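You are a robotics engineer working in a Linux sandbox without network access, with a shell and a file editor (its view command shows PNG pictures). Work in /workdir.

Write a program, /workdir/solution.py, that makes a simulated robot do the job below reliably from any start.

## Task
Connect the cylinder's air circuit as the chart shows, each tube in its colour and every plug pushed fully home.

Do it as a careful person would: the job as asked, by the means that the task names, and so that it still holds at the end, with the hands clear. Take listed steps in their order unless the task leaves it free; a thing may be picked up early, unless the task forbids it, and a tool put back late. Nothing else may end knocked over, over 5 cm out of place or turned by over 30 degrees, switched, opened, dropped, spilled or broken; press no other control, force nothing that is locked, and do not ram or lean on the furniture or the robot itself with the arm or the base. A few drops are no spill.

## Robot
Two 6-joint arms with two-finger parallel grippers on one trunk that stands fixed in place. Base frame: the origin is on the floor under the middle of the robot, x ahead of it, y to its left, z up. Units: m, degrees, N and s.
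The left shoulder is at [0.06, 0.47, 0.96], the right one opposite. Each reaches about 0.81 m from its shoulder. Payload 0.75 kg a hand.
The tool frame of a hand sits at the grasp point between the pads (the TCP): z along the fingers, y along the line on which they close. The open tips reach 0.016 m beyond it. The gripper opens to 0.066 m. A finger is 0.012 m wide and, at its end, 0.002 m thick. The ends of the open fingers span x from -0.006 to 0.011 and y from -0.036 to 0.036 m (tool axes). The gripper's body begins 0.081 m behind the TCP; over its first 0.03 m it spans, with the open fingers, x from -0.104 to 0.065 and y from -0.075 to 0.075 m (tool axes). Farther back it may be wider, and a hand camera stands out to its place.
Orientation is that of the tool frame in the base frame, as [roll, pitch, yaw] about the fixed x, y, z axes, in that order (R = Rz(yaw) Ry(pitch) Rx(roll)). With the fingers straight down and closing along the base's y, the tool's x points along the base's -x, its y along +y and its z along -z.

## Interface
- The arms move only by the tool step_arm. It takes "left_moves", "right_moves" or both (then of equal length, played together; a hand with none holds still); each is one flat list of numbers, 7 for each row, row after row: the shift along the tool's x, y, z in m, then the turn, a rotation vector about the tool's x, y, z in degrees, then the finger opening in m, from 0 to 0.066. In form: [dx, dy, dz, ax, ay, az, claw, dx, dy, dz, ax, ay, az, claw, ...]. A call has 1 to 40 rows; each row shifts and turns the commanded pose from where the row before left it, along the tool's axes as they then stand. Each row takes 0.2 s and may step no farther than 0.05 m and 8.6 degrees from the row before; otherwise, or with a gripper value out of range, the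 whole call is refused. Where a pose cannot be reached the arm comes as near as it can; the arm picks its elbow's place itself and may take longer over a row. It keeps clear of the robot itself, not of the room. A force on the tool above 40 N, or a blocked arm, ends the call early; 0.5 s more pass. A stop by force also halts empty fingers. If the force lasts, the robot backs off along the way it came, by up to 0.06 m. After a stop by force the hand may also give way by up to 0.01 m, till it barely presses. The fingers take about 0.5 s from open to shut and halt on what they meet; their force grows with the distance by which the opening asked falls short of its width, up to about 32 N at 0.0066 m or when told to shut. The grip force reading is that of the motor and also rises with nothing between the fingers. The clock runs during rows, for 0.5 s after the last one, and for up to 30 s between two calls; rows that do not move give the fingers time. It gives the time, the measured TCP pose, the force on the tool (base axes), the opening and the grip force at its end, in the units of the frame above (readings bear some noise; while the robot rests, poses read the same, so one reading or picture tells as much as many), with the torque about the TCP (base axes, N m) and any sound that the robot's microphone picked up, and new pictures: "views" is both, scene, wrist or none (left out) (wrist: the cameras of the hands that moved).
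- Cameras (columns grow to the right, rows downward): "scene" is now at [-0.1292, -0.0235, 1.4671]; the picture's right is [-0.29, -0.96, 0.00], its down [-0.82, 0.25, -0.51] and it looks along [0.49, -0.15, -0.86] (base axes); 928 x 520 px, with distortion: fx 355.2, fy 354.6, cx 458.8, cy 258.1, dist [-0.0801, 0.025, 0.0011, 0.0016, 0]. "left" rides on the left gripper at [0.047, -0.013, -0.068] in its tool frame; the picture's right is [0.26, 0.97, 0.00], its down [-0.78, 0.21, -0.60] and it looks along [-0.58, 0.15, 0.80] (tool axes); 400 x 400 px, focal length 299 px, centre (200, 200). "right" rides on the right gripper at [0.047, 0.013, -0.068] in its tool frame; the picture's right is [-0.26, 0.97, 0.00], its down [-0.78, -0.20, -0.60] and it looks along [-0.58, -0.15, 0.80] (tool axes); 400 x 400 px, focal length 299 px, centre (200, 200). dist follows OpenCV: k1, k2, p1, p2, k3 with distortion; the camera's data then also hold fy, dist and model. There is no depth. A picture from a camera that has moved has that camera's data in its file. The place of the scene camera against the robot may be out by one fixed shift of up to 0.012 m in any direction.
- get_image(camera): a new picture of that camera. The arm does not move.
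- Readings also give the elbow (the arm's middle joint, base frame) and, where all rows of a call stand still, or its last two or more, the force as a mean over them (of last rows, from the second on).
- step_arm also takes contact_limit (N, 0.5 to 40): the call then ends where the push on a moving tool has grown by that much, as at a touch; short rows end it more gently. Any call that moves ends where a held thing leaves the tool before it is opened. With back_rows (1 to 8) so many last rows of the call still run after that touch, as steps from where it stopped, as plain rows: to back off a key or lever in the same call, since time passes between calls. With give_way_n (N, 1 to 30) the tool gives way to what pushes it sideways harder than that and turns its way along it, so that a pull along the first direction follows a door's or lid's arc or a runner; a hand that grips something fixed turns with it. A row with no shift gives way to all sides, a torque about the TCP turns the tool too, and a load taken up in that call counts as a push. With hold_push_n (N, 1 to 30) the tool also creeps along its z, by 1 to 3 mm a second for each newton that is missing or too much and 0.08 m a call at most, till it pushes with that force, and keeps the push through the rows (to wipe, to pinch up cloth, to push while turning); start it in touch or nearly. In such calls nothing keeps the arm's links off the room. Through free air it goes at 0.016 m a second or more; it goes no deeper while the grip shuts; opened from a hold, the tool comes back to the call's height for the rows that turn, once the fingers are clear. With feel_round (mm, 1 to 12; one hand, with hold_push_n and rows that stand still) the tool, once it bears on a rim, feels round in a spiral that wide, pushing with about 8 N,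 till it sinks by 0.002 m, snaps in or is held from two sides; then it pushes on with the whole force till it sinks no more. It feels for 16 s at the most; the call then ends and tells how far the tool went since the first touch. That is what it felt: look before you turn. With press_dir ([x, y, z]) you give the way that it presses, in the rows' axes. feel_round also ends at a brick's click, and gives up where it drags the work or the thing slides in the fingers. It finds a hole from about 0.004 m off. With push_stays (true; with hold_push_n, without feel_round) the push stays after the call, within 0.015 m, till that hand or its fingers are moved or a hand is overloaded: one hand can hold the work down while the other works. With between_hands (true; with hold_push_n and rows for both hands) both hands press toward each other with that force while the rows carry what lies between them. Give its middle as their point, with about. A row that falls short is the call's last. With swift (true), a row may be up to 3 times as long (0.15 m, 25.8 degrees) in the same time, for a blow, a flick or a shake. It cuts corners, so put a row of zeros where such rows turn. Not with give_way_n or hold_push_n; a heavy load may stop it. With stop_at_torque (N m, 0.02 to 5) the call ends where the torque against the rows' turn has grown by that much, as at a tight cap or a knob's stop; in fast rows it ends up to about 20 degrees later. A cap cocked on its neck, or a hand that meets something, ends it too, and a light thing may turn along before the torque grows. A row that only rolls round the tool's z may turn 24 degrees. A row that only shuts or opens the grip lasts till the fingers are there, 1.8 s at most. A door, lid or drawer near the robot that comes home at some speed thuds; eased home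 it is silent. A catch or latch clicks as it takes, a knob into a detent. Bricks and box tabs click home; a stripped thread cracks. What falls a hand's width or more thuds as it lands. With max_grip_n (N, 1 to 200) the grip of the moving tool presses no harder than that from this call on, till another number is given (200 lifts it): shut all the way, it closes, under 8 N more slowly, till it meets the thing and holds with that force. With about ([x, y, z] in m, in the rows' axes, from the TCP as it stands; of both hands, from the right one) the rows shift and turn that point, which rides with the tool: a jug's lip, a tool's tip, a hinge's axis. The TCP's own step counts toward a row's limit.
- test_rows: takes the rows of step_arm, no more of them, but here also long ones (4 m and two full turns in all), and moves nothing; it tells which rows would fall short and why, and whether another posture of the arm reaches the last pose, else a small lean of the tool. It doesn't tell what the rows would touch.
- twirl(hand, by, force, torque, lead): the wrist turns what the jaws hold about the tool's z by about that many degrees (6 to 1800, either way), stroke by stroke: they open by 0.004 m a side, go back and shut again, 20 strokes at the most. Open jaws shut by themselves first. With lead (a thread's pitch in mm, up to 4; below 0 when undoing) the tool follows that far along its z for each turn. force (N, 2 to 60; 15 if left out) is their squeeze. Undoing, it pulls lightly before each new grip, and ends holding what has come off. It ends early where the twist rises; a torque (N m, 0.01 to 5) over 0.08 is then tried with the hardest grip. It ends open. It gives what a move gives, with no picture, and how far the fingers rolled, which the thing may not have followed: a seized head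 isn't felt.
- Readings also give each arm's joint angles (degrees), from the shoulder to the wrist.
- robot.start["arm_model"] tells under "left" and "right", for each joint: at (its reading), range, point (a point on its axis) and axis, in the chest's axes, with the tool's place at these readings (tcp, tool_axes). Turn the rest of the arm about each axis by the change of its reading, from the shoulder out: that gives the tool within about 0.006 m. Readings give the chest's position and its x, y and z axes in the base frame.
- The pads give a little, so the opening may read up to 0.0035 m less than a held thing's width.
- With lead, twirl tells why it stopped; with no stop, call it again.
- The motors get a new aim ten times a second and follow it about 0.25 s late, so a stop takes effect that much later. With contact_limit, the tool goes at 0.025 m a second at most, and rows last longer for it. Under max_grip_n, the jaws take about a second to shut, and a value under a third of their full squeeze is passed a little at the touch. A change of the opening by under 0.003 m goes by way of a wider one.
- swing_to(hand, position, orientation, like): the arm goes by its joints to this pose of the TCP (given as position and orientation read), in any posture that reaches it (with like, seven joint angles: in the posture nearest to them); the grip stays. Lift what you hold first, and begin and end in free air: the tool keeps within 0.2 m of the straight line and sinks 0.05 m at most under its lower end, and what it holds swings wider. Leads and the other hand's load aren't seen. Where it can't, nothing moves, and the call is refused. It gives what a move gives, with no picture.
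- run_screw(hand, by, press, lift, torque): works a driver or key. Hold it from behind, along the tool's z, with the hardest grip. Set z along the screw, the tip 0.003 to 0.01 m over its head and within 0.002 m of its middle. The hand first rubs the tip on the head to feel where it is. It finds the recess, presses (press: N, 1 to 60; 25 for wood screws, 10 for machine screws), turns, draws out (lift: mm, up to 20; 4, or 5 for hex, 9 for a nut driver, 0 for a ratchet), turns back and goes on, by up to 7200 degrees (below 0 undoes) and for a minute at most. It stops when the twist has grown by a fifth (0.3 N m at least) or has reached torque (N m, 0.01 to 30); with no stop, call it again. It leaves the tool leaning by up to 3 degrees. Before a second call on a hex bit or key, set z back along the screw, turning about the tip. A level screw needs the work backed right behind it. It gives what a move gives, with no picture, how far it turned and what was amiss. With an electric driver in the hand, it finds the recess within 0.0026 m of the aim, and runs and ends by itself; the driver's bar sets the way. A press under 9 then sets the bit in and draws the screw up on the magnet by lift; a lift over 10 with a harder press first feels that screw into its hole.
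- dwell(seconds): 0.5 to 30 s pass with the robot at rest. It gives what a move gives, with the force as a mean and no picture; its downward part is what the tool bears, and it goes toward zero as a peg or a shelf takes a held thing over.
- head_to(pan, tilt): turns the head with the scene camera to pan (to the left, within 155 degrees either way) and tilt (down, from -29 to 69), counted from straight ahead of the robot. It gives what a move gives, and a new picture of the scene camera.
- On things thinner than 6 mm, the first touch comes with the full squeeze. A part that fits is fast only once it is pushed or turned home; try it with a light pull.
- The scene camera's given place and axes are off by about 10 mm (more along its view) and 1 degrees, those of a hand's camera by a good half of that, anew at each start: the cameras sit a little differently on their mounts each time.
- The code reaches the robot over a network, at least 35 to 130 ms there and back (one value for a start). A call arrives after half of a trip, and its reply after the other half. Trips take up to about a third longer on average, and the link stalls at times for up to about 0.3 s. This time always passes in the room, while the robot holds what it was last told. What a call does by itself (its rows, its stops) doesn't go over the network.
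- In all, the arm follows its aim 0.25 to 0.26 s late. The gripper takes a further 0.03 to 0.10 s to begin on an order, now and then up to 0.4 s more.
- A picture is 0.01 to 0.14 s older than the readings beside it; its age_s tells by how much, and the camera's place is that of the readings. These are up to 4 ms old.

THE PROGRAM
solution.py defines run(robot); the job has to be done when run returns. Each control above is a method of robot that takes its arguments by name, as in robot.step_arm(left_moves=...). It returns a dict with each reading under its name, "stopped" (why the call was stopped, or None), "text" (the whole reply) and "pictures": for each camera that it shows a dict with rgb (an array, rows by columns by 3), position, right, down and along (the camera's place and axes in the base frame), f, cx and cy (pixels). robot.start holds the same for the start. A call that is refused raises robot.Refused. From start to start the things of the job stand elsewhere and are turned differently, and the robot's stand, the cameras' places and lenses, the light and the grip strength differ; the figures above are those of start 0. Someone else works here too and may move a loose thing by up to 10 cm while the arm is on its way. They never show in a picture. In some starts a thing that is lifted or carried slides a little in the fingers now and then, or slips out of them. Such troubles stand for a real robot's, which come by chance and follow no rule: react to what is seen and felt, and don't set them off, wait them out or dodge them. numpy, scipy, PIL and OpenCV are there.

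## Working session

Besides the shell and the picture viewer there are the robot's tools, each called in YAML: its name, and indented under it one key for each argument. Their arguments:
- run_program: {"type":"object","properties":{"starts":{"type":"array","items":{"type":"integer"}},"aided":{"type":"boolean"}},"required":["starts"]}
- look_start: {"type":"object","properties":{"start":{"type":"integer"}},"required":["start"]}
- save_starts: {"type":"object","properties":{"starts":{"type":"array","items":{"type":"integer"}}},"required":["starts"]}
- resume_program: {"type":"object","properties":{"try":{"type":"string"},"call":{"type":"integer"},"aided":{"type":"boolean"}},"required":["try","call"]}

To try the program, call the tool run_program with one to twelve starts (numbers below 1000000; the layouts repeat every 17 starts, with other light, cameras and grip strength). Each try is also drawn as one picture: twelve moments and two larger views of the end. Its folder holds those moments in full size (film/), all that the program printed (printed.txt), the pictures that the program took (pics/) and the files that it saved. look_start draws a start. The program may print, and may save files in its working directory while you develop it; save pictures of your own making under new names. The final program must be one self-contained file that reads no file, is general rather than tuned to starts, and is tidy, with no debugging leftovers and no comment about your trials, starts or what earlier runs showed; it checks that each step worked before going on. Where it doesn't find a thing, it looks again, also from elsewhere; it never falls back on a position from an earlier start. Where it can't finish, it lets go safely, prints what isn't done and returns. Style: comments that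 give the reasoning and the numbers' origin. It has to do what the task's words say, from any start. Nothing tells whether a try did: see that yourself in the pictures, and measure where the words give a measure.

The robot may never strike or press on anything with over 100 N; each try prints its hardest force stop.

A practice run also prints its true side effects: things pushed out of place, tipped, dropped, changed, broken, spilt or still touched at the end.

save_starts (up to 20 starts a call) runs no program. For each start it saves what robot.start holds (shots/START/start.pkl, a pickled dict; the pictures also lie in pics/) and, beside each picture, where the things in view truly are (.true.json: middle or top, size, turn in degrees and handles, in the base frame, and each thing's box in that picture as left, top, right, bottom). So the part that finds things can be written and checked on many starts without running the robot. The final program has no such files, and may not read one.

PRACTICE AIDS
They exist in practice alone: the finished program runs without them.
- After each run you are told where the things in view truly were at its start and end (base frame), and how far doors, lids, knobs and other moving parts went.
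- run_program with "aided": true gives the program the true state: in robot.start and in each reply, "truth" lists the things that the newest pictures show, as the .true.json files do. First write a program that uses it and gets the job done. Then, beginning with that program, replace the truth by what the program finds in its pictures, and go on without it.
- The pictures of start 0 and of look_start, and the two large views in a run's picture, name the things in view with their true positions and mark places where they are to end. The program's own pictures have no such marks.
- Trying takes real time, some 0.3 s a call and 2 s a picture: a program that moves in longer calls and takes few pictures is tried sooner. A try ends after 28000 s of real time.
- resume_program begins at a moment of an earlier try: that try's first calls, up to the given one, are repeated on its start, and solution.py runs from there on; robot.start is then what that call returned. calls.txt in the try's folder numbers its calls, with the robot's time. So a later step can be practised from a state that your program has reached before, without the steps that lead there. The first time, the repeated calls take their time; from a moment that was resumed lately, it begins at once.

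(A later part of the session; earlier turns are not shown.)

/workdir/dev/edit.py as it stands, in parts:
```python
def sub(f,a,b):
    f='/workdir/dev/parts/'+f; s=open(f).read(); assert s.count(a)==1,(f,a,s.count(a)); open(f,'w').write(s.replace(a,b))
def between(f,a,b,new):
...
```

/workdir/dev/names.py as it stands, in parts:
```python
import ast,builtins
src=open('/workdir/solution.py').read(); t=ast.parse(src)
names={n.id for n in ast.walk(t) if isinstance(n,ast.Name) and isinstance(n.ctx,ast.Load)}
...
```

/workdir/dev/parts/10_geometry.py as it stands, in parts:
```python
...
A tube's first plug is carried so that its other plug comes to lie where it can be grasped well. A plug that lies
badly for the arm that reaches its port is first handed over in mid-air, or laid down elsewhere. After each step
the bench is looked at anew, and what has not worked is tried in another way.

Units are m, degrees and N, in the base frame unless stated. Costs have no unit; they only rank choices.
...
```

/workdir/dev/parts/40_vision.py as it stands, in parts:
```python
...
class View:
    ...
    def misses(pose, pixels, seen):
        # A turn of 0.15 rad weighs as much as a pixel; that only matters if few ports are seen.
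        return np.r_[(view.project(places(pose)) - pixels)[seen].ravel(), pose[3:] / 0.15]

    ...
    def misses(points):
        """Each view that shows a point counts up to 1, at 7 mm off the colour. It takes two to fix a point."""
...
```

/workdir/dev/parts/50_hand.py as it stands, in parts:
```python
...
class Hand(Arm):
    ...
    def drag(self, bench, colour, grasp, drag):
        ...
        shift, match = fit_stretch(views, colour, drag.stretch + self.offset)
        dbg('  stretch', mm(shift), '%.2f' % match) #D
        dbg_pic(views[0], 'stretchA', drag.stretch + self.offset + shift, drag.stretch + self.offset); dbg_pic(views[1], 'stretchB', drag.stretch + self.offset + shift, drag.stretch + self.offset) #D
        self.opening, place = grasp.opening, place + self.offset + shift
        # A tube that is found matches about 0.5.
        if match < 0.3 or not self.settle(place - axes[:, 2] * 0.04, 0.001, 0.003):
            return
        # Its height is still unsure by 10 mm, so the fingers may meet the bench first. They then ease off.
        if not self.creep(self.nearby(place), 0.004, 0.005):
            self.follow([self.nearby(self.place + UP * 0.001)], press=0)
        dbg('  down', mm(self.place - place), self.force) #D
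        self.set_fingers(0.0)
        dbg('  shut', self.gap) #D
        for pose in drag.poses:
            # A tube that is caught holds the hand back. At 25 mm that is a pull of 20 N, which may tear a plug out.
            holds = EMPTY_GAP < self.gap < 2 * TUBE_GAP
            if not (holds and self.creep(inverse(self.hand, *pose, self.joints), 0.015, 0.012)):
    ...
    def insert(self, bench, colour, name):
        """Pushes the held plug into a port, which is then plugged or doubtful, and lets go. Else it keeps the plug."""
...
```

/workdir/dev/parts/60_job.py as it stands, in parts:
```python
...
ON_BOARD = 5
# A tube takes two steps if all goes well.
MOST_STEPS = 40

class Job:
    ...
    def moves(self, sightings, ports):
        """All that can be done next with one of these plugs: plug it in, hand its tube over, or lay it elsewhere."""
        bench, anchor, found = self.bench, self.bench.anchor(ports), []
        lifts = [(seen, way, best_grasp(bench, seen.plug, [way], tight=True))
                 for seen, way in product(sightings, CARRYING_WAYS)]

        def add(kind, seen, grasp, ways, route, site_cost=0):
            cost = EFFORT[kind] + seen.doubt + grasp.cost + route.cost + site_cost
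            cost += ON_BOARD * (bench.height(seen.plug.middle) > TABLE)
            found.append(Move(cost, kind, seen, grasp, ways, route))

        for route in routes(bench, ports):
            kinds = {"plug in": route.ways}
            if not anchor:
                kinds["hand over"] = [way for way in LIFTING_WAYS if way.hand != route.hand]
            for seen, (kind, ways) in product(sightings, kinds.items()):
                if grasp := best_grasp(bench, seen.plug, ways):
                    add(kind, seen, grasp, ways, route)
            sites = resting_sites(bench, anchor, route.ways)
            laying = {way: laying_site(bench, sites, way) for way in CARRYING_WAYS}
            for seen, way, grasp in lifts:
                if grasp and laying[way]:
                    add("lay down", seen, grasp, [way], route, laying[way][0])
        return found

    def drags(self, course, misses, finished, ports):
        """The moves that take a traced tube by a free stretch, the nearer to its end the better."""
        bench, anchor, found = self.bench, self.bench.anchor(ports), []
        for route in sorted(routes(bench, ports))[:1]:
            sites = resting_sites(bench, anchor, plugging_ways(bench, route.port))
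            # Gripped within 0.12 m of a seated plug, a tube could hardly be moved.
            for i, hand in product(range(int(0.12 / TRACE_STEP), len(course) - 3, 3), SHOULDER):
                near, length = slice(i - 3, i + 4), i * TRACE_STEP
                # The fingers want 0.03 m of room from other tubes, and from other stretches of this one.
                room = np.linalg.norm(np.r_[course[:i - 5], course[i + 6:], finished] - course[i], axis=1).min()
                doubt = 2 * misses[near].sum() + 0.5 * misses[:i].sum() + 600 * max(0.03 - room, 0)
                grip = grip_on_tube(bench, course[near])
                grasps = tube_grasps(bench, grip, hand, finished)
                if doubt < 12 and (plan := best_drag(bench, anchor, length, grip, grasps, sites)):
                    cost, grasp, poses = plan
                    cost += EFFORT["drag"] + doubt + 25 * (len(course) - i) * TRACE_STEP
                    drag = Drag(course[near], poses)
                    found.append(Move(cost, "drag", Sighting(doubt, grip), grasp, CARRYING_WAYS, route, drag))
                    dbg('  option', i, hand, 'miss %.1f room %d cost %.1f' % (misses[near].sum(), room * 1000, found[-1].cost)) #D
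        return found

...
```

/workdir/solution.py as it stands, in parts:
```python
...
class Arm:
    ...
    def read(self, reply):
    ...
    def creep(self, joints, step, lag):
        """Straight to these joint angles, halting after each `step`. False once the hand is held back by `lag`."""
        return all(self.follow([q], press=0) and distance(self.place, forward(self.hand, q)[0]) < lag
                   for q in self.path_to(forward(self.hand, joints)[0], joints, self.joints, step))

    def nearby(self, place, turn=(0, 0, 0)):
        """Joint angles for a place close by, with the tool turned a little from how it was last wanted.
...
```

```bash
cd /workdir && python3 dev/seq.py 033; grep -c EXC runs/033_start*/dbg.txt; for s in 114 125 116; do echo "== $s"; grep -nE "MOVE.*drag|stretch|  down|shut|caught|!!|out of reach|heard: .*pop|DROP" runs/033_start$s/dbg.txt | awk '/MOVE.*drag/{p=1;c=0} /DROP|pop|!!/{print; next} p{print; c++} c>3{p=0}' | cut -c1-130 | tail -42; done
```

```text
114 hSR pXM2@102 p+ pSM2 pSC pXM4@211 d0 d+ pSM4 pXM14@379 pSP2 pXM14@459 l+ pSM14 pSP1 pXA@584 l+ pSA pXM1@653 pSM1 pXB@707 l? d0 d+ d0*6 l?
116 hXR@34 hSM2 pXR@139 pSR p? h+ pSM4 p0! pXC@283 l+ pSC pSM14 pXP2@391 p? d+ pn d0 d+ d? d0 d+ l? l0 d+ pSP1 pXA@1059 l+ pSA pXM1@1138 pSM1 p? l+ pXB@1221 l+ pSB
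125 hSR pXM2@98 p+ d+ pSM2 pSC pXM4@285 p? d+ pSM4 pSM14 pXP2@464 p- d0*2 d+ p? p+! l?*2 d+*3 pSP1 pXA@1042 d+ pSA pSM1 pXB@1248 pSB
132 hXR@34 pSR pXM2@118 d+ pSM2 hSM4 pXC@317 d+ p? l+ pSC pXM14@519 h+ p^*2 pSM14 pXP2@655 pSP2 pXP1@731 pSP1 pXA@787 pSA pXM1@833 pSM1 pXB@889 pSB
[('d+', 15), ('d0', 12), ('d?', 1), ('h+', 2), ('hS', 4), ('hX', 2), ('l+', 7), ('l0', 1), ('l?', 5), ('p+', 3), ('p-', 1), ('p0', 1), ('p?', 6), ('pS', 33), ('pX', 26), ('p^', 2), ('pn', 1)]
runs/033_start114/dbg.txt:0
runs/033_start116/dbg.txt:0
runs/033_start125/dbg.txt:0
runs/033_start132/dbg.txt:0
== 114
141:262   shut 0.0
156:282 MOVE red drag left M4 14.2 ('left', 90, False, 0, 0, 0, 0.02, 0.003) [168.3 103.1   0.6] None
157:287   stretch [ -2.9  -2.5 -11.9] 0.54
158:301   down [ 0.  -0.7  1.5] [-5.3  5.3  0.9]
159:302   shut 0.0011
192:393 DROP M14 [-70.2 285.6 159. ]
240:474 DROP M14 [103.7 165.1  72.9]
312:594 DROP A [205.3 275.5  76.4]
352:668 DROP M1 [  4.5  44.7 159. ]
382:720 DROP B [-10.4 -98.7  91.3]
410:784 MOVE blue drag right B 17.5 ('right', 75, False, 0, 0, 0, 0.02, 0.003) [  92.7 -114.6  -28.7] None
411:789   stretch [ 18.6 -29.  -19.9] 0.50
412:802   down [ 0.1 -0.   6.7] [-2.2 -1.8  2.9]
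413:803   shut 0.0
423:828 MOVE blue drag right B 19.0 ('right', 90, False, 0, 15, 0, 0.02, 0.003) [  42.7 -128.2  -22.7] None
424:833   stretch [ -6.9  -8.9 -28.7] 0.55
425:846   down [  7.6 -11.   15.4] [ 0.7 -0.1 -2.5]
426:847   shut 0.002
440:904 MOVE blue drag right B 14.9 ('right', 90, False, 0, 0, 0, 0.02, 0.003) [  41.8 -130.6  -25.1] None
441:909   stretch [-28.   29.8  -8.3] 0.46
442:921   down [ 3.  -9.1 16. ] [-4.4 -4.5  6.6]
443:922   shut 0.0015
458:954 MOVE blue drag right B 13.7 ('right', 90, False, 0, 0, 0, 0.02, 0.003) [  -2.3 -113.8   13.1] None
459:959   stretch [-6.  18.3 -1.4] 0.35
460:972   down [-1.3 -0.6 -0.2] [-3.  -3.5  3.3]
461:973   shut 0.0
478:1005 MOVE blue drag right B 13.9 ('right', 90, False, 0, 0, 0, 0.02, 0.003) [  43.1 -125.5   -4.8] None
479:1010   stretch [-15.3  13.5   8.6] 0.58
480:1025   down [ 0.8 -1.9 -0.3] [-3.3 -4.1  1.7]
481:1026   shut 0.0018
495:1057 MOVE blue drag right B 14.5 ('right', 90, False, 0, 0, 0, 0.02, 0.003) [  -8.3 -123.1   22.9] None
496:1062   stretch [ -2.3  27.  -32.8] 0.46
497:1076   down [0.5 0.2 1.2] [-2.8 -2.4  1.8]
498:1077   shut 0.0
510:1097 MOVE blue drag right B 14.8 ('right', 90, False, 0, 0, 0, 0.02, 0.003) [  11.7 -128.1    1.5] None
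511:1102   stretch [ -6.1  24.6 -13.4] 0.53
512:1116   down [11.6 -5.6 12.3] [-3.6 -2.2  4.9]
513:1117   shut 0.0
527:1142 MOVE blue drag right B 15.0 ('right', 90, False, 0, 0, 0, 0.02, 0.003) [   4.  -119.6    9.6] None
528:1147   stretch [-11.6  11.2 -28.3] 0.42
529:1160   down [ 2.1 -0.1  2.9] [ 1.4 -2.2  3.9]
530:1161   shut 0.0
== 125
86:152   stretch [ -4.6  -3.9 -11.3] 0.51
87:164   down [ 2.6  0.9 10.5] [-2.3 -2.1  1. ]
88:165   shut 0.0029
143:296 DROP M4 [-18.5 -62.8  70. ]
160:322 MOVE red drag left M4 11.9 ('left', 90, False, 0, 0, 0, 0.02, 0.003) [ 18.1 123.1  -2.7] None
161:327   stretch [17.8  6.9 -2. ] 0.50
162:340   down [ 1.3 -3.4  1.8] [ 1.4 -2.5  1.6]
163:341   shut 0.0023
214:476 DROP P2 [30.9 18.7 81.3]
228:504 MOVE yellow drag left P2 14.1 ('right', 105, False, 0, 0, 0, 0.02, 0.003) [95.1  9.3 14.7] None
229:509   stretch [-12.7  -3.8  -6.4] 0.59
230:522   down [0.1 0.9 2.1] [0.1 1.3 1.7]
231:523   shut 0.002
245:550 MOVE yellow drag left P2 13.6 ('right', 90, False, 0, -15, 0, 0.02, 0.003) [ 75.3 -31.8  30.4] None
246:555   stretch [  1.4  -1.6 -11.6] 0.55
247:566   down [ 2.7 -6.2 14.3] [-4.2 -2.  -0.7]
248:567   shut 0.0
261:587 MOVE yellow drag left P2 13.2 ('right', 90, False, 0, -15, 0, 0.02, 0.003) [ 65.7 -21.7  31.9] None
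262:592   stretch [-3.6 -1.9 -9. ] 0.54
263:605   down [-0.8 -2.4 -2.9] [-2.9 -2.1  0.9]
264:606   shut 0.0011
306:711 !! step_arm t 1123.2 stopped: stopped in row 20 (right hand): the force on the tool passed its limit at 47 N (the readings
308:712 !! step_arm t 1126.1 stopped: stopped in row 6 (right hand): the force on the tool passed its limit at 48 N (the readings 
309:714 !! step_arm t 1128.9 stopped: stopped in row 3 (right hand): the force on the tool passed its limit at 40 N (the readings 
332:782 MOVE yellow drag left P2 21.6 ('right', 45, False, 0, 30, 0, 0.02, 0.003) [ 18.  -66.3  16.9] None
333:787   stretch [-5.3  0.3 -4.8] 0.42
334:800   down [ 0.9 -1.  -0.4] [-2.7 -3.   1.2]
335:801   shut 0.0023
349:861 MOVE yellow drag left P2 17.8 ('right', 90, False, 0, 30, 0, 0.02, 0.003) [ 18.4 -68.3  50.4] None
350:866   stretch [ -2.7   0.1 -14.6] 0.51
351:879   down [ 0.2  1.2 -0.2] [-3.6 -2.2  1. ]
352:880   shut 0.002
364:942 MOVE yellow drag left P2 17.5 ('right', 75, False, 0, 0, 0, 0.02, 0.003) [   1.7 -104.    23.9] None
365:947   stretch [-8.1 -0.3 -6.4] 0.45
366:961   down [1.6 0.9 0.9] [2.  0.1 2.6]
367:962   shut 0.002
400:1055 DROP A [ 86.5   6.5 101.8]
416:1075 MOVE blue drag left A 14.4 ('left', 90, True, 0, 30, 0, 0.02, 0.003) [118.  134.5 -10.9] None
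417:1080   stretch [-13.5   4.4 -13.8] 0.46
418:1094   down [-0.1  2.4 -0.1] [-5.7  3.5  2.9]
419:1095   shut 0.0014
472:1261 DROP B [  31.1 -254.2   91. ]
== 116
37: 72 DROP R [ 225.9 -141.4  159. ]
77:152 DROP R [-147.4  -96.4   74. ]
149:275 !! step_arm t 548.1 stopped: stopped in row 1 (right hand): the force on the tool passed its limit at 40 N (the readings a
161:293 DROP C [-80.1 -43.2  67.9]
221:404 DROP P2 [ 95.4  13.9 106.4]
244:470 MOVE yellow drag left P2 19.4 ('right', 90, False, 0, 45, 0, 0.02, 0.003) [  41.7 -119.7    2.7] None
245:475   stretch [-0.4  4.2 -6.3] 0.47
246:490   down [-0.  -1.2  1.5] [-2.9 -1.5  2.4]
247:491   shut 0.0017
280:592 MOVE yellow drag left P2 14.7 ('right', 90, True, 0, 0, 0, 0.02, 0.003) [  -9.  -107.2   -5.4] None
281:597   stretch [-8.2 -0.2  3.8] 0.52
282:611   down [1.5 0.1 2.2] [0.1 0.2 0.7]
283:612   shut 0.0
298:644 MOVE yellow drag left P2 15.9 ('right', 75, False, 0, 0, 0, 0.02, 0.003) [  13.1 -104.    -6.7] None
299:649   stretch [-11.    4.2  -1.4] 0.34
300:665   down [ 0.5 -0.5  5.8] [-2.4 -1.1  0.2]
301:666   shut 0.0028
318:757 MOVE yellow drag left P2 17.0 ('right', 75, False, 0, 15, 0, 0.02, 0.003) [  14.  -118.6   -8.6] None
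319:762   stretch [-11.3  17.8  20.6] 0.25
335:792 MOVE yellow drag left P2 17.7 ('left', 90, True, 0, -45, 0, 0.02, 0.003) [-15.  -96.6  38.9] None
336:797   stretch [ 2.3 -4.3 -4.1] 0.37
337:810   down [ 2.3  1.2 -2.1] [-2.5  4.2  2.3]
338:811   shut 0.0
354:845 MOVE yellow drag left P2 17.5 ('right', 90, False, 0, 30, 0, 0.02, 0.003) [   2.9 -107.     6.7] None
355:850   stretch [-6.1 13.5 11.3] 0.46
356:864   down [ 1.6 -1.3  0.3] [-2.8 -3.   2.2]
357:865   shut 0.002
387:963 MOVE yellow drag left P2 16.3 ('right', 90, False, 0, 0, 0, 0.02, 0.003) [   2.6 -108.6   24.3] None
388:968   stretch [-15.1  10.1   7.3] 0.49
389:982   down [ 2.3 -1.2  3. ] [0.9 0.2 2.5]
390:983   shut 0.0011
427:1071 DROP A [199.5 298.   92.1]
468:1151 DROP M1 [ 64.8  -6.9 159. ]
510:1232 DROP B [-147.5  141.1   82.5]
```

```bash
cd /workdir && cp -r dev/parts dev/parts_033 && grep -v '#D$' dev/parts/40_vision.py | sed -n '1,12p;68,372p'
```

```text
# ---------------------------------------------------------------------------------------------------- Vision

# Coloured spots on the board, from the top of port M14: the ports' collars, the button and the main valve's body.
BOARD_MARKS = {
    "blue": np.array(list(PORTS.values())) - UP * 0.003,
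    "green": np.array([(50, 186, -1)]) / 1000,
    "teal": np.array([(30, -15, -13), (30, -65, -13), (-5, -22, -13), (-20, -92, -13), (-42, -85, -13)]) / 1000}
# Coloured spots of the chart's drawing, in mm to the left of the middle of its foot and above it.
CHART_MARKS = {colour: np.array([(h * CHART_LEAN, y, h) for y, h in spots]) / 1000 for colour, spots in {
    "green": [(150, 123)], "teal": [(-58, 63), (-142, 60), (-113, 86)], "yellow": [(23, 127), (-9, 104)],
    "blue": [(142, 155), (183, 121), (42, 53), (-42, 43)],
    "red": [(27, 179), (-31, 158), (-89, 136), (-138, 144)]}.items()}
        self.light = np.maximum(self.light, other.light)
        self.tint = {colour: np.where(hidden, other.tint[colour], tint) for colour, tint in self.tint.items()}

    def share(self, colour, blur=0.6):
        """How much of each pixel has this colour, from 0 to 1, whether in light or in shade."""
        return cv2.GaussianBlur(np.clip(self.tint[colour] / (self.light + 8), 0, 1), (0, 0), blur)

    def shares(self, colours, blur, point):
        """The share of each of these colours, blurred by a length that is taken at the distance of `point`."""
        return {colour: self.share(colour, blur / self.pixel_size(point)) for colour in colours}

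    def away_from(self, colour):
        """How many pixels each lies from one of this colour. From afar, a tube gives a share of only about 0.3."""
        return cv2.distanceTransform((self.share(colour, 0.4) < 0.17).astype(np.uint8), cv2.DIST_L2, 5)

    def edges(self, blur):
        """Crests of the colour gradient, from 0 to 1, as vectors at twice its angle, so that its sign drops out."""
        if blur not in self.edge_maps:
            # The square root evens out the grain between light and shade.
            image = cv2.GaussianBlur(np.sqrt(self.rgb + 8), (0, 0), blur)
            x, y = (cv2.Sobel(image, -1, *order) * blur / 8 for order in ((1, 0), (0, 1)))
            size = np.sqrt((x * x + y * y).sum(2)) + 1e-6
            crest = (size / (cv2.dilate(size, np.ones((3, 3))) + 0.02)) ** 2 * size / (size + 0.15)
            doubled = np.dstack([(x * x - y * y).sum(2), 2 * (x * y).sum(2)])
            self.edge_maps[blur] = doubled * (crest / size**2)[..., None]
        return self.edge_maps[blur]

    def project(self, points):
        local = (points - self.place) @ self.axes
        x, y = np.moveaxis(local[..., :2] / np.maximum(local[..., 2:], 1e-3), -1, 0)
        if self.distortion.any():
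            k1, k2, p1, p2, k3 = self.distortion
            rr = x * x + y * y
            radial = 1 + rr * (k1 + rr * (k2 + rr * k3))
            x, y = (x * radial + 2 * p1 * x * y + p2 * (rr + 2 * x * x),
                    y * radial + p1 * (rr + 2 * y * y) + 2 * p2 * x * y)
        return np.stack([x, y], -1) * self.focal + self.centre

    def shows(self, pixels, margin=0):
        return np.all((margin <= pixels) & (pixels <= np.array(self.light.shape[::-1]) - 1 - margin), -1)

    def sample(self, image, points):
        return lookup(image, self.project(points))

    def rays(self, pixels):
        plain = ((pixels - self.centre) / self.focal).reshape(-1, 1, 2)
        flat = cv2.undistortPoints(plain, np.eye(3), self.distortion)[:, 0]
        return unit(np.c_[flat, np.ones(len(flat))] @ self.axes.T)

    def pixel_size(self, point):
        return (point - self.place) @ self.axes[:, 2] / self.focal[0]


def climb(score, spread, stages, firmness, count=600):
    """Parameters near zero that give the best score, found by the cross-entropy method.

    `score` takes rows of parameters and a stage, from coarse to fine. `spread` is how far each
    parameter is expected from zero; straying by that much costs `firmness` of the score.
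    """
    random = np.random.default_rng(0)
    mean, scatter = np.zeros(len(spread)), np.eye(len(spread))
    for stage in stages:
        guesses = random.multivariate_normal(mean, scatter, count, method="cholesky")
        value = score(guesses * spread, stage) - firmness * (guesses**2).sum(1)
        best = guesses[np.argsort(-value)[:count // 12]] - mean
        mean, scatter = mean + best.mean(0), 0.75 * best.T @ best / len(best) + 0.25 * scatter
    return mean * spread


def camera_shift(view, place, axes, gap):
    """How far a hand camera sits from its given place, by the outline of the last 11 mm of the black fingers."""
    front, rear = FINGERTIP + [0, gap / 2, 0]
    outline = [front + [0.0024, 0.0062, -0.011], front + [0, 0.002, 0], front, rear, rear + [-0.0027, 0, -0.011]]
    pairs = np.array([pair for edge in zip(outline, outline[1:], (6, 1, 6, 4)) for pair in edge_pairs(*edge)])
    points = place + np.r_[pairs, pairs[:, ::-1] * [1, -1, 1]].reshape(-1, 3) @ axes.T
    # All that is brighter than 110 is simply not finger.
    light = np.sqrt(np.minimum(cv2.GaussianBlur(view.light, (0, 0), 0.6), 110) / 110)

    def score(shifts, width):
        pixels, outward = edge_normals(view.project(points - (shifts @ view.axes.T)[:, None]))
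        return np.mean([lookup(light, pixels + outward * w) - lookup(light, pixels - outward * w)
                        for w in (width / 2, width)], (0, 2))

    return climb(score, np.array([0.005, 0.005, 0.012]), [16] * 3 + [8] * 4 + [4] * 4 + [1.5] * 8, 0.002, 2400)


def marks_match(view, shares, marks, place):
    """Mean share of the right colour at a thing's marks, where `place` carries them from the thing's frame."""
    return np.concatenate([view.sample(shares[colour], place(spots)) for colour, spots in marks.items()], -1).mean(-1)


def find_marked(view, marks, xs, ys, height, yaws):
    """Match, place and yaw of the thing with these marks, searched for all over the ranges `xs` and `ys`."""
    grid = np.stack(np.meshgrid(np.arange(*xs, 0.004), np.arange(*ys, 0.004), [height]), -1).reshape(-1, 1, 3)
    shares = view.shares(marks, 0.005, grid.mean((0, 1)))
    match = np.array([marks_match(view, shares, marks, lambda spots: grid + spots @ rot_z(yaw).T) for yaw in yaws])
    i, j = np.unravel_index(match.argmax(), match.shape)
    return match[i, j], grid[j, 0], yaws[i]


def find_chart(view, origin):
    """Match, foot and yaw of the chart, which stands behind the board."""
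    xs, ys = origin[0] + np.array([0.12, 0.42]), origin[1] + np.array([-0.3, 0.35])
    return find_marked(view, CHART_MARKS, xs, ys, TABLE, range(-12, 13, 2))


def fit_board(view, origin, pivot, shift, turn):
    """Place of port M14, turn about `pivot` that brings the board onto its picture, and how well it matches.

    `shift` and `turn` are the errors to be expected.
    """
    blurs = [0.012] * 3 + [0.008] * 4 + [0.005] * 6 + [0.0035] * 10
    shares = {blur: view.shares(BOARD_MARKS, blur, origin) for blur in set(blurs)}

    def score(guesses, blur):
        origins, turns = origin + guesses[:, None, :3], Rotation.from_rotvec(guesses[:, 3:]).inv().as_matrix()
        return marks_match(view, shares[blur], BOARD_MARKS, lambda spots: pivot + (origins + spots - pivot) @ turns)

    best = climb(score, np.repeat([shift, np.radians(turn)], 3), blurs, 0.001, 2400)
    return origin + best[:3], rot_about(best[3:]), score(best[None], blurs[-1])[0]


def fit_port(view, port, spread, depth, name=None):
    """Middle of a port's top, from its blue collar and the light ring round its bore, and how well they match.

    It is expected within `spread` of `port` across the line of sight, and within `depth` along it.
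    Given its `name`, the rest of the board has to fit round it, so that no neighbour is taken for it.
    """
    around = np.array([heading(a) for a in range(0, 360, 15)])
    ray, side = unit(port - view.place), unit(np.cross(UP, port - view.place))
    sight, reach = np.array([side, np.cross(side, ray), ray]), np.array([spread, spread, depth])
    flanks = np.array([sign * side * COLLAR_RADIUS - UP * down for sign in (-1, 1) for down in (0.002, 0.004, 0.006)])
    outline = np.r_[around * COLLAR_RADIUS, around * BORE_RING_RADIUS, flanks]
    outward = np.r_[around, -around, np.repeat([-side, side], 3, 0)]
    tubes = cv2.dilate((view.share("red") + view.share("yellow") > 0.35).astype(np.float32), np.ones((3, 3)))

    def contrast(image, places, width, used):
        """How much bluer it is just inside the outline than just outside.

        The picture's border must not count as an edge. What a tube in front hides counts as a faint one.
        """
        inner, outer = (view.project(places[:, None] + outline[used] + outward[used] * w) for w in (-width, width))
        step = (lookup(image, inner) - lookup(image, outer)) * (view.shows(inner) & view.shows(outer))
        return (step + (0.15 - step) * np.maximum(lookup(tubes, inner), lookup(tubes, outer))).mean(1)

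    # First the best place on a grid that reaches twice as far as expected, then the exact edges.
    counts = (2 * reach / [0.0008, 0.0008, 0.005] + 0.5).astype(int)
    grid = np.stack(np.meshgrid(*[np.arange(-n, n + 1) * 2 / max(n, 1) for n in counts]), -1).reshape(-1, 3)
    grid = grid[np.linalg.norm(grid, axis=1) <= 2]
    places = port + grid * reach @ sight
    rough = contrast(view.share("blue", 1.2), places, 0.0016, slice(0, None, 2)) - 0.02 * (grid**2).sum(1)
    if name:
        shares = view.shares(BOARD_MARKS, 0.002, port)
        rough += 2 * marks_match(view, shares, BOARD_MARKS, lambda spots: places[:, None] - PORTS[name] + spots)
    port = places[rough.argmax()]
    used = view.shows(view.project(port + outline), 6)
    # With less than a third of the outline in the picture, the middle would be a guess.
    if used.sum() < 16:
        return port, 0
    tint = cv2.GaussianBlur(view.tint["blue"], (0, 0), 0.6)
    tint /= max(np.percentile(view.sample(tint, port + around * (COLLAR_RADIUS + BORE_RING_RADIUS) / 2), 85), 30)
    port = port + climb(lambda shifts, width: contrast(tint, port + shifts @ sight, width, used),
                        np.minimum(reach, [0.002, 0.002, 0.004]), [0.0012] * 5 + [0.0007] * 12, 0.0005) @ sight
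    return port, contrast(view.share("blue"), port[None], 0.0012, used)[0]


def refine_board(view, origin, turn, pivot):
    """Like fit_board, but exact, from single ports in a hand camera's view. The third value is how many agree."""
    layout = np.array(list(PORTS.values()))

    def places(pose):
        return pivot + (pose[:3] + layout - pivot) @ rot_about(pose[3:]).T

    def misses(pose, pixels, seen):
        # A turn of 0.15 rad weighs as much as a pixel; that only matters if few ports are seen.
        return np.r_[(view.project(places(pose)) - pixels)[seen].ravel(), pose[3:] / 0.15]

    pose = np.r_[origin, rot_vector(turn)]
    for spread in (0.008, 0.003):
        ports, matches = zip(*(fit_port(view, port, spread, spread) for port in places(pose)))
        pixels, seen = view.project(np.array(ports)), np.array(matches) > 0.13
        pose = least_squares(misses, pose, loss="soft_l1", x_scale=0.01, args=(pixels, seen)).x
    agree = seen & (np.linalg.norm(view.project(places(pose)) - pixels, axis=1) < 2)
    return pose[:3], rot_about(pose[3:]), agree.sum()


def plug_model():
    """Pairs of points along a plug's edges, with x toward the eye and z toward the tip: sleeve, stem, hex nut.

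    An edge is given by its ends, as (radius in mm, degrees round, mm ahead of the middle), and a number of points.
    """
    r, back, nut, end = np.array([PLUG_RADIUS, -SLEEVE, TIP - STEM, TIP]) * 1000
    sleeve = [(r, 86, 0), (r, 86, back + 3), (4.5, 86, back), (2.8, 86, back)]
    sleeve += [(radius, -angle, ahead) for radius, angle, ahead in reversed(sleeve)] + [(r, 0, 0), sleeve[0]]
    edges = list(zip(sleeve, sleeve[1:], (8, 2, 1, 0, 1, 2, 8, 3, 3)))
    for side in (-1, 1):
        edges.append(((2.9, 88 * side, nut + 1.5), (2.9, 88 * side, end - 0.6), 6))
        edges.append(((2.4, 0, end), (2.4, 45 * side, end), 2))
    edges += [((7.5, a, ahead), (7.5, a + 60, ahead), 4) for a in (-90, -30, 30) for ahead in (0, nut)]
    edges += [((7.5, a, 0), (7.5, a, nut), 3) for a in (-90, -30, 30, 90)]
    pairs = []
    for *ends, count in edges:
        pairs += edge_pairs(*(heading(angle) * radius + UP * ahead for radius, angle, ahead in ends), count)
    return np.array(pairs) / 1000


PLUG_MODEL = plug_model()


def plug_edges(view, middles, tips, rolls, count=None):
    """Pixels on the edges of plugs in these poses, and the edges' normals there, outward on the sleeve."""
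    aside = unit(np.cross(tips, middles - view.place))
    near = np.cross(tips, aside)
    c, s = np.cos(rolls)[:, None], np.sin(rolls)[:, None]
    facing, rolled = np.stack([near, aside, tips], 1), np.stack([c * near + s * aside, c * aside - s * near, tips], 1)
    round_parts, nut = (part.reshape(-1, 3) for part in np.split(PLUG_MODEL[:count], [ROUND_POINTS]))
    return edge_normals(view.project(middles[:, None] + np.concatenate([round_parts @ facing, nut @ rolled], 1)))


def fit_plug(view, colour, plug, shift, turn):
    """A plug that is expected within `shift` and `turn` of this one, and how well it matches (0.35 to 0.6 if clear).

    The sleeve's colour finds it. Its pitch toward the camera only shows in the nut, so a second fit takes all edges.
    """
    share, size = view.share(colour), view.pixel_size(plug.middle)
    aside = unit(np.cross(plug.tip, plug.middle - view.place))
    across = np.array([aside, np.cross(aside, plug.tip)])

    def poses(guesses):
        sight = np.array([aside, unit(plug.middle - view.place), plug.tip])
        return plug.middle + guesses[:, :3] @ sight, unit(plug.tip + guesses[:, 3:5] @ across), guesses[:, 5]

    def colour_step(guesses, width):
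        pixels, outward = plug_edges(view, *poses(guesses), SLEEVE_POINTS)
        outward *= max(width / size, 1.3)
        return (lookup(share, pixels - outward) - lookup(share, pixels + outward)).mean(1)

    def edge_strength(guesses, blur):
        pixels, normals = plug_edges(view, *poses(guesses))
        x, y = np.moveaxis(normals, -1, 0)
        doubled = np.stack([x * x - y * y, 2 * x * y], -1)
        return np.maximum((lookup(view.edges(blur), pixels) * doubled).sum(-1), 0).mean(1)

    spread = np.r_[np.broadcast_to(shift, 3), np.radians([turn, 3, 1])]
    middles, tips, _ = poses(climb(colour_step, spread, [0.002] * 4 + [0.001] * 8, 0.003)[None])
    plug = Plug(middles[0], tips[0])
    spread = np.r_[0.0005, 0.004, 0.0005, np.radians([1.5, 7, 15])]
    best = climb(edge_strength, spread, [1.6] * 5 + [1.0] * 6 + [0.7] * 12, 0.0005, 1200)[None]
    middles, tips, _ = poses(best)
    return Plug(middles[0], tips[0]), min(edge_strength(best, 0.7)[0], colour_step(best, 0.001)[0])


def find_plugs(view, colour, bench, locate, tips, size):
    """Loose plugs of a colour as (match, plug), the best first.

    `locate` gives the place of a sleeve that is seen along a ray, or None. `tips` are the
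    directions in which it may point, and `size` is about what a pixel spans there.
    """
    share = view.share(colour, 0.4)
    for point in bench.fixed_colour(colour):
        if view.pixel_size(point) > 1e-4:
            centre, radius = np.round(view.project(point) * 8).astype(int), int(8 * 0.009 / view.pixel_size(point))
            cv2.circle(share, centre, radius, 0, -1, shift=3)
    # Blurred by 4 mm, a sleeve stands out from its thinner tube.
    blurred = cv2.GaussianBlur(share, (0, 0), np.clip(0.004 / size, 1.2, 12))
    peaks = np.argwhere((blurred > 0.3) & (blurred == cv2.dilate(blurred, np.ones((5, 5)))))[:, ::-1]
    nudges = np.array([(x, y, 0) for x in range(-4, 5, 2) for y in range(-4, 5, 2)]) @ view.axes.T / 1000
    ahead, aside = PLUG_PATTERN[:, :1] / 1000 + SLEEVE_CENTRE, PLUG_PATTERN[:, 1:2] / 1000
    found, distinct = [], []
    for ray in view.rays(peaks.astype(float)) if len(peaks) else ():
        sleeve = locate(ray)
        if sleeve is None:
            continue
        pattern = tips[:, None] * ahead + unit(np.cross(tips, ray))[:, None] * aside
        match = view.sample(share, sleeve + nudges[:, None, None] + pattern) @ PLUG_PATTERN[:, 2]
        i, j = np.unravel_index(match.argmax(), match.shape)
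        sleeve = locate(unit(sleeve + nudges[i] - view.place))
        if sleeve is not None:
            found.append((match[i, j], Plug(sleeve + tips[j] * SLEEVE_CENTRE, tips[j])))
    for match, plug in sorted(found, key=lambda pair: -pair[0]):
        if all(distance(plug.middle, other.middle) > 0.02 for _, other in distinct):
            distinct.append((match, plug))
    return distinct


def find_lying(view, colour, bench):
    """Plugs that lie anywhere on the bench, taken to rest on whatever stands there."""
    levels = np.arange(PARTS_TOP, TABLE - 0.001, -0.002)

    def resting_on(level, ray):
        return view.place + np.multiply.outer((level + PLUG_RADIUS - view.place[2]) / ray[2], ray)

    def locate(ray):
        if ray[2] > -0.25:
            return None
        # If the ray meets a part's side, the plug overhangs that part's edge. Nothing lies on what is above the ports.
        tops = bench.height(resting_on(levels, ray))
        top = tops[np.argmax(tops >= levels - 0.001)]
        return resting_on(min(top, PARTS_TOP), ray) if top <= PORT_TOP else None

    size = (view.place[2] - TABLE) / max(-view.axes[2, 2], 0.6) / view.focal[0]
    return find_plugs(view, colour, bench, locate, np.array([heading(a) for a in range(0, 360, 10)]), size)


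def find_near(view, colour, bench, expected, within, axis):
```

```bash
cd /workdir && python3 - <<'E'
import sys; sys.path.insert(0,'/workdir/dev')
from edit import *
sub('50_hand.py','self.creep(self.nearby(place), 0.004, 0.005)','self.creep(self.nearby(place), 0.004, 0.007)')
sub('10_geometry.py','''badly for the arm that reaches its port is first handed over in mid-air, or laid down elsewhere. After each step
the bench is looked at anew, and what has not worked is tried in another way.
''','''badly for the arm that reaches its port is first handed over in mid-air, or laid down elsewhere. If it is hidden
or cannot be grasped at all, its tube is traced in three views and dragged out by a free stretch. After each step
the bench is looked at anew, and what has not worked is tried in another way.
''')
sub('60_job.py','''All that can be done next with one of these plugs: plug it in, hand its tube over, or lay it elsewhere.''','''All that can be done next with one of these plugs: plug it in, hand its tube over or lay it elsewhere.''')
sub('60_job.py','''                room = np.linalg.norm(np.r_[course[:i - 5], course[i + 6:], finished] - course[i], axis=1).min()
                doubt = 2 * misses[near].sum() + 0.5 * misses[:i].sum() + 600 * max(0.03 - room, 0)
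''','''                room = np.linalg.norm(np.r_[course[:i - 5], course[i + 6:], finished] - course[i], axis=1).min()
                # A trace that fits badly on its way here may have strayed from the tube.
                doubt = 2 * misses[near].sum() + 0.5 * misses[:i].sum() + 600 * max(0.03 - room, 0)
''')
sub('60_job.py','''# A tube takes two steps if all goes well.
''','''# A tube takes two steps if all goes well; fetching out a plug that has fallen among the parts may take a dozen.
''')
E
dev/build.sh && cp solution.py /tmp/final.py && wc -l solution.py && awk 'length>120{print FILENAME":"FNR": "length}' solution.py; grep -nE "dbg|mm\(|deg\(|#D|truth|open\(|pickle|TODO|trial|start [0-9]" solution.py; python3 - <<'E'
import re
s=open('/workdir/solution.py').read()
print('triple blank',[s[:m.start()].count('\n')+1 for m in re.finditer(r'\n\n\n\n',s)],'trailing',len(re.findall(r' +\n',s)),'blank after def',[s[:m.start()].count('\n')+1 for m in re.finditer(r':\n\n',s)], repr(s[-30:]))
E
python3 dev/names.py; python3 -m pyflakes solution.py 2>&1 | head; grep -v '#D$' dev/parts/40_vision.py | sed -n '12,42p;372,392p'
```

```text
2011 solution.py
triple blank [] trailing 0 blank after def [] ' {ports[0]} and {ports[1]}.")\n'
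undefined set() unused {'run'}
python3.13: No module named pyflakes
    "red": [(27, 179), (-31, 158), (-89, 136), (-138, 144)]}.items()}
# A plug's look from afar, as (distance ahead of its middle in mm, distance aside, weight): colour on the sleeve
# and on the tube behind it, none beside them or on the metal ahead. A perfect plug matches 1.5, a bare tube 0.8.
PLUG_PATTERN = np.array([(s, t, 1 / 12) for s in (-2.5, -7, -11.5, -16) for t in (-4, 0, 4)]
                        + [(s, 0, 0.5 / 3) for s in (-23, -27, -31)]
                        + [(s, t, -0.8 / 6) for s in (-3, -9, -15) for t in (-10, 10)]
                        + [(s, t, -0.6 / 5) for s, t in ((4, -4), (4, 4), (7, 0), (11, 0), (16, 0))]
                        + [(s, t, -0.4 / 4) for s in (-24, -29) for t in (-6.5, 6.5)])
# How many points of the plug's edge model lie on its sleeve, and how many on sleeve and stem, which are round.
SLEEVE_POINTS, ROUND_POINTS = 28, 44
# A tube is traced in steps of about half the radius of its sharpest bend.
TRACE_STEP = 0.008


def lookup(image, pixels):
    """Values of an image at these pixels; zero outside it."""
    flat = np.clip(pixels, -9, 9999).astype(np.float32).reshape(-1, pixels.shape[-2], 2)
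    return cv2.remap(image, flat, None, cv2.INTER_LINEAR).reshape(pixels.shape[:-1] + image.shape[2:])


def edge_normals(pixels):
    """From pairs of pixels along edges, the first of each pair and the edge's normal there."""
    return pixels[:, ::2], unit(pixels[:, 1::2] - pixels[:, ::2])[..., ::-1] * [-1, 1]


def edge_pairs(a, b, count):
    """Points spread along the edge from `a` to `b`, each with a point just beyond it that gives the direction."""
    return [a + np.outer([i, i + 0.1], b - a) / (count + 1) for i in range(1, count + 1)]


class View:
def find_near(view, colour, bench, expected, within, axis):
    """The plug that is seen best within this distance of an expected one, perhaps turned about `axis`; or None."""
    sleeve = sleeve_of(expected)

    def locate(ray):
        place = view.place + ray * (ray @ (sleeve - view.place))
        return place if distance(place, sleeve) < within else None

    tips = np.array([rot_about(axis * np.radians(a)) @ expected.tip for a in range(0, 360, 10)])
    for rough, plug in find_plugs(view, colour, bench, locate, tips, view.pixel_size(sleeve))[:3]:
        # The colours tell the distance only roughly, so the fit is made twice.
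        for depth in (within / 2, 0.004):
            plug, match = fit_plug(view, colour, plug, (0.003, depth, 0.003), 8)
        # A bend of tube passes neither test well. A plug passes one of them amply, even if it is partly hidden.
        if (rough > 0.8 and match > 0.25) or (rough > 0.6 and match > 0.33):
            return plug
    return None


def trace_tube(views, colour, bench, plug, port=None):
    """The course of the tube that leaves a plug, up to 0.04 m from its end, and how badly each point fits the views.
```

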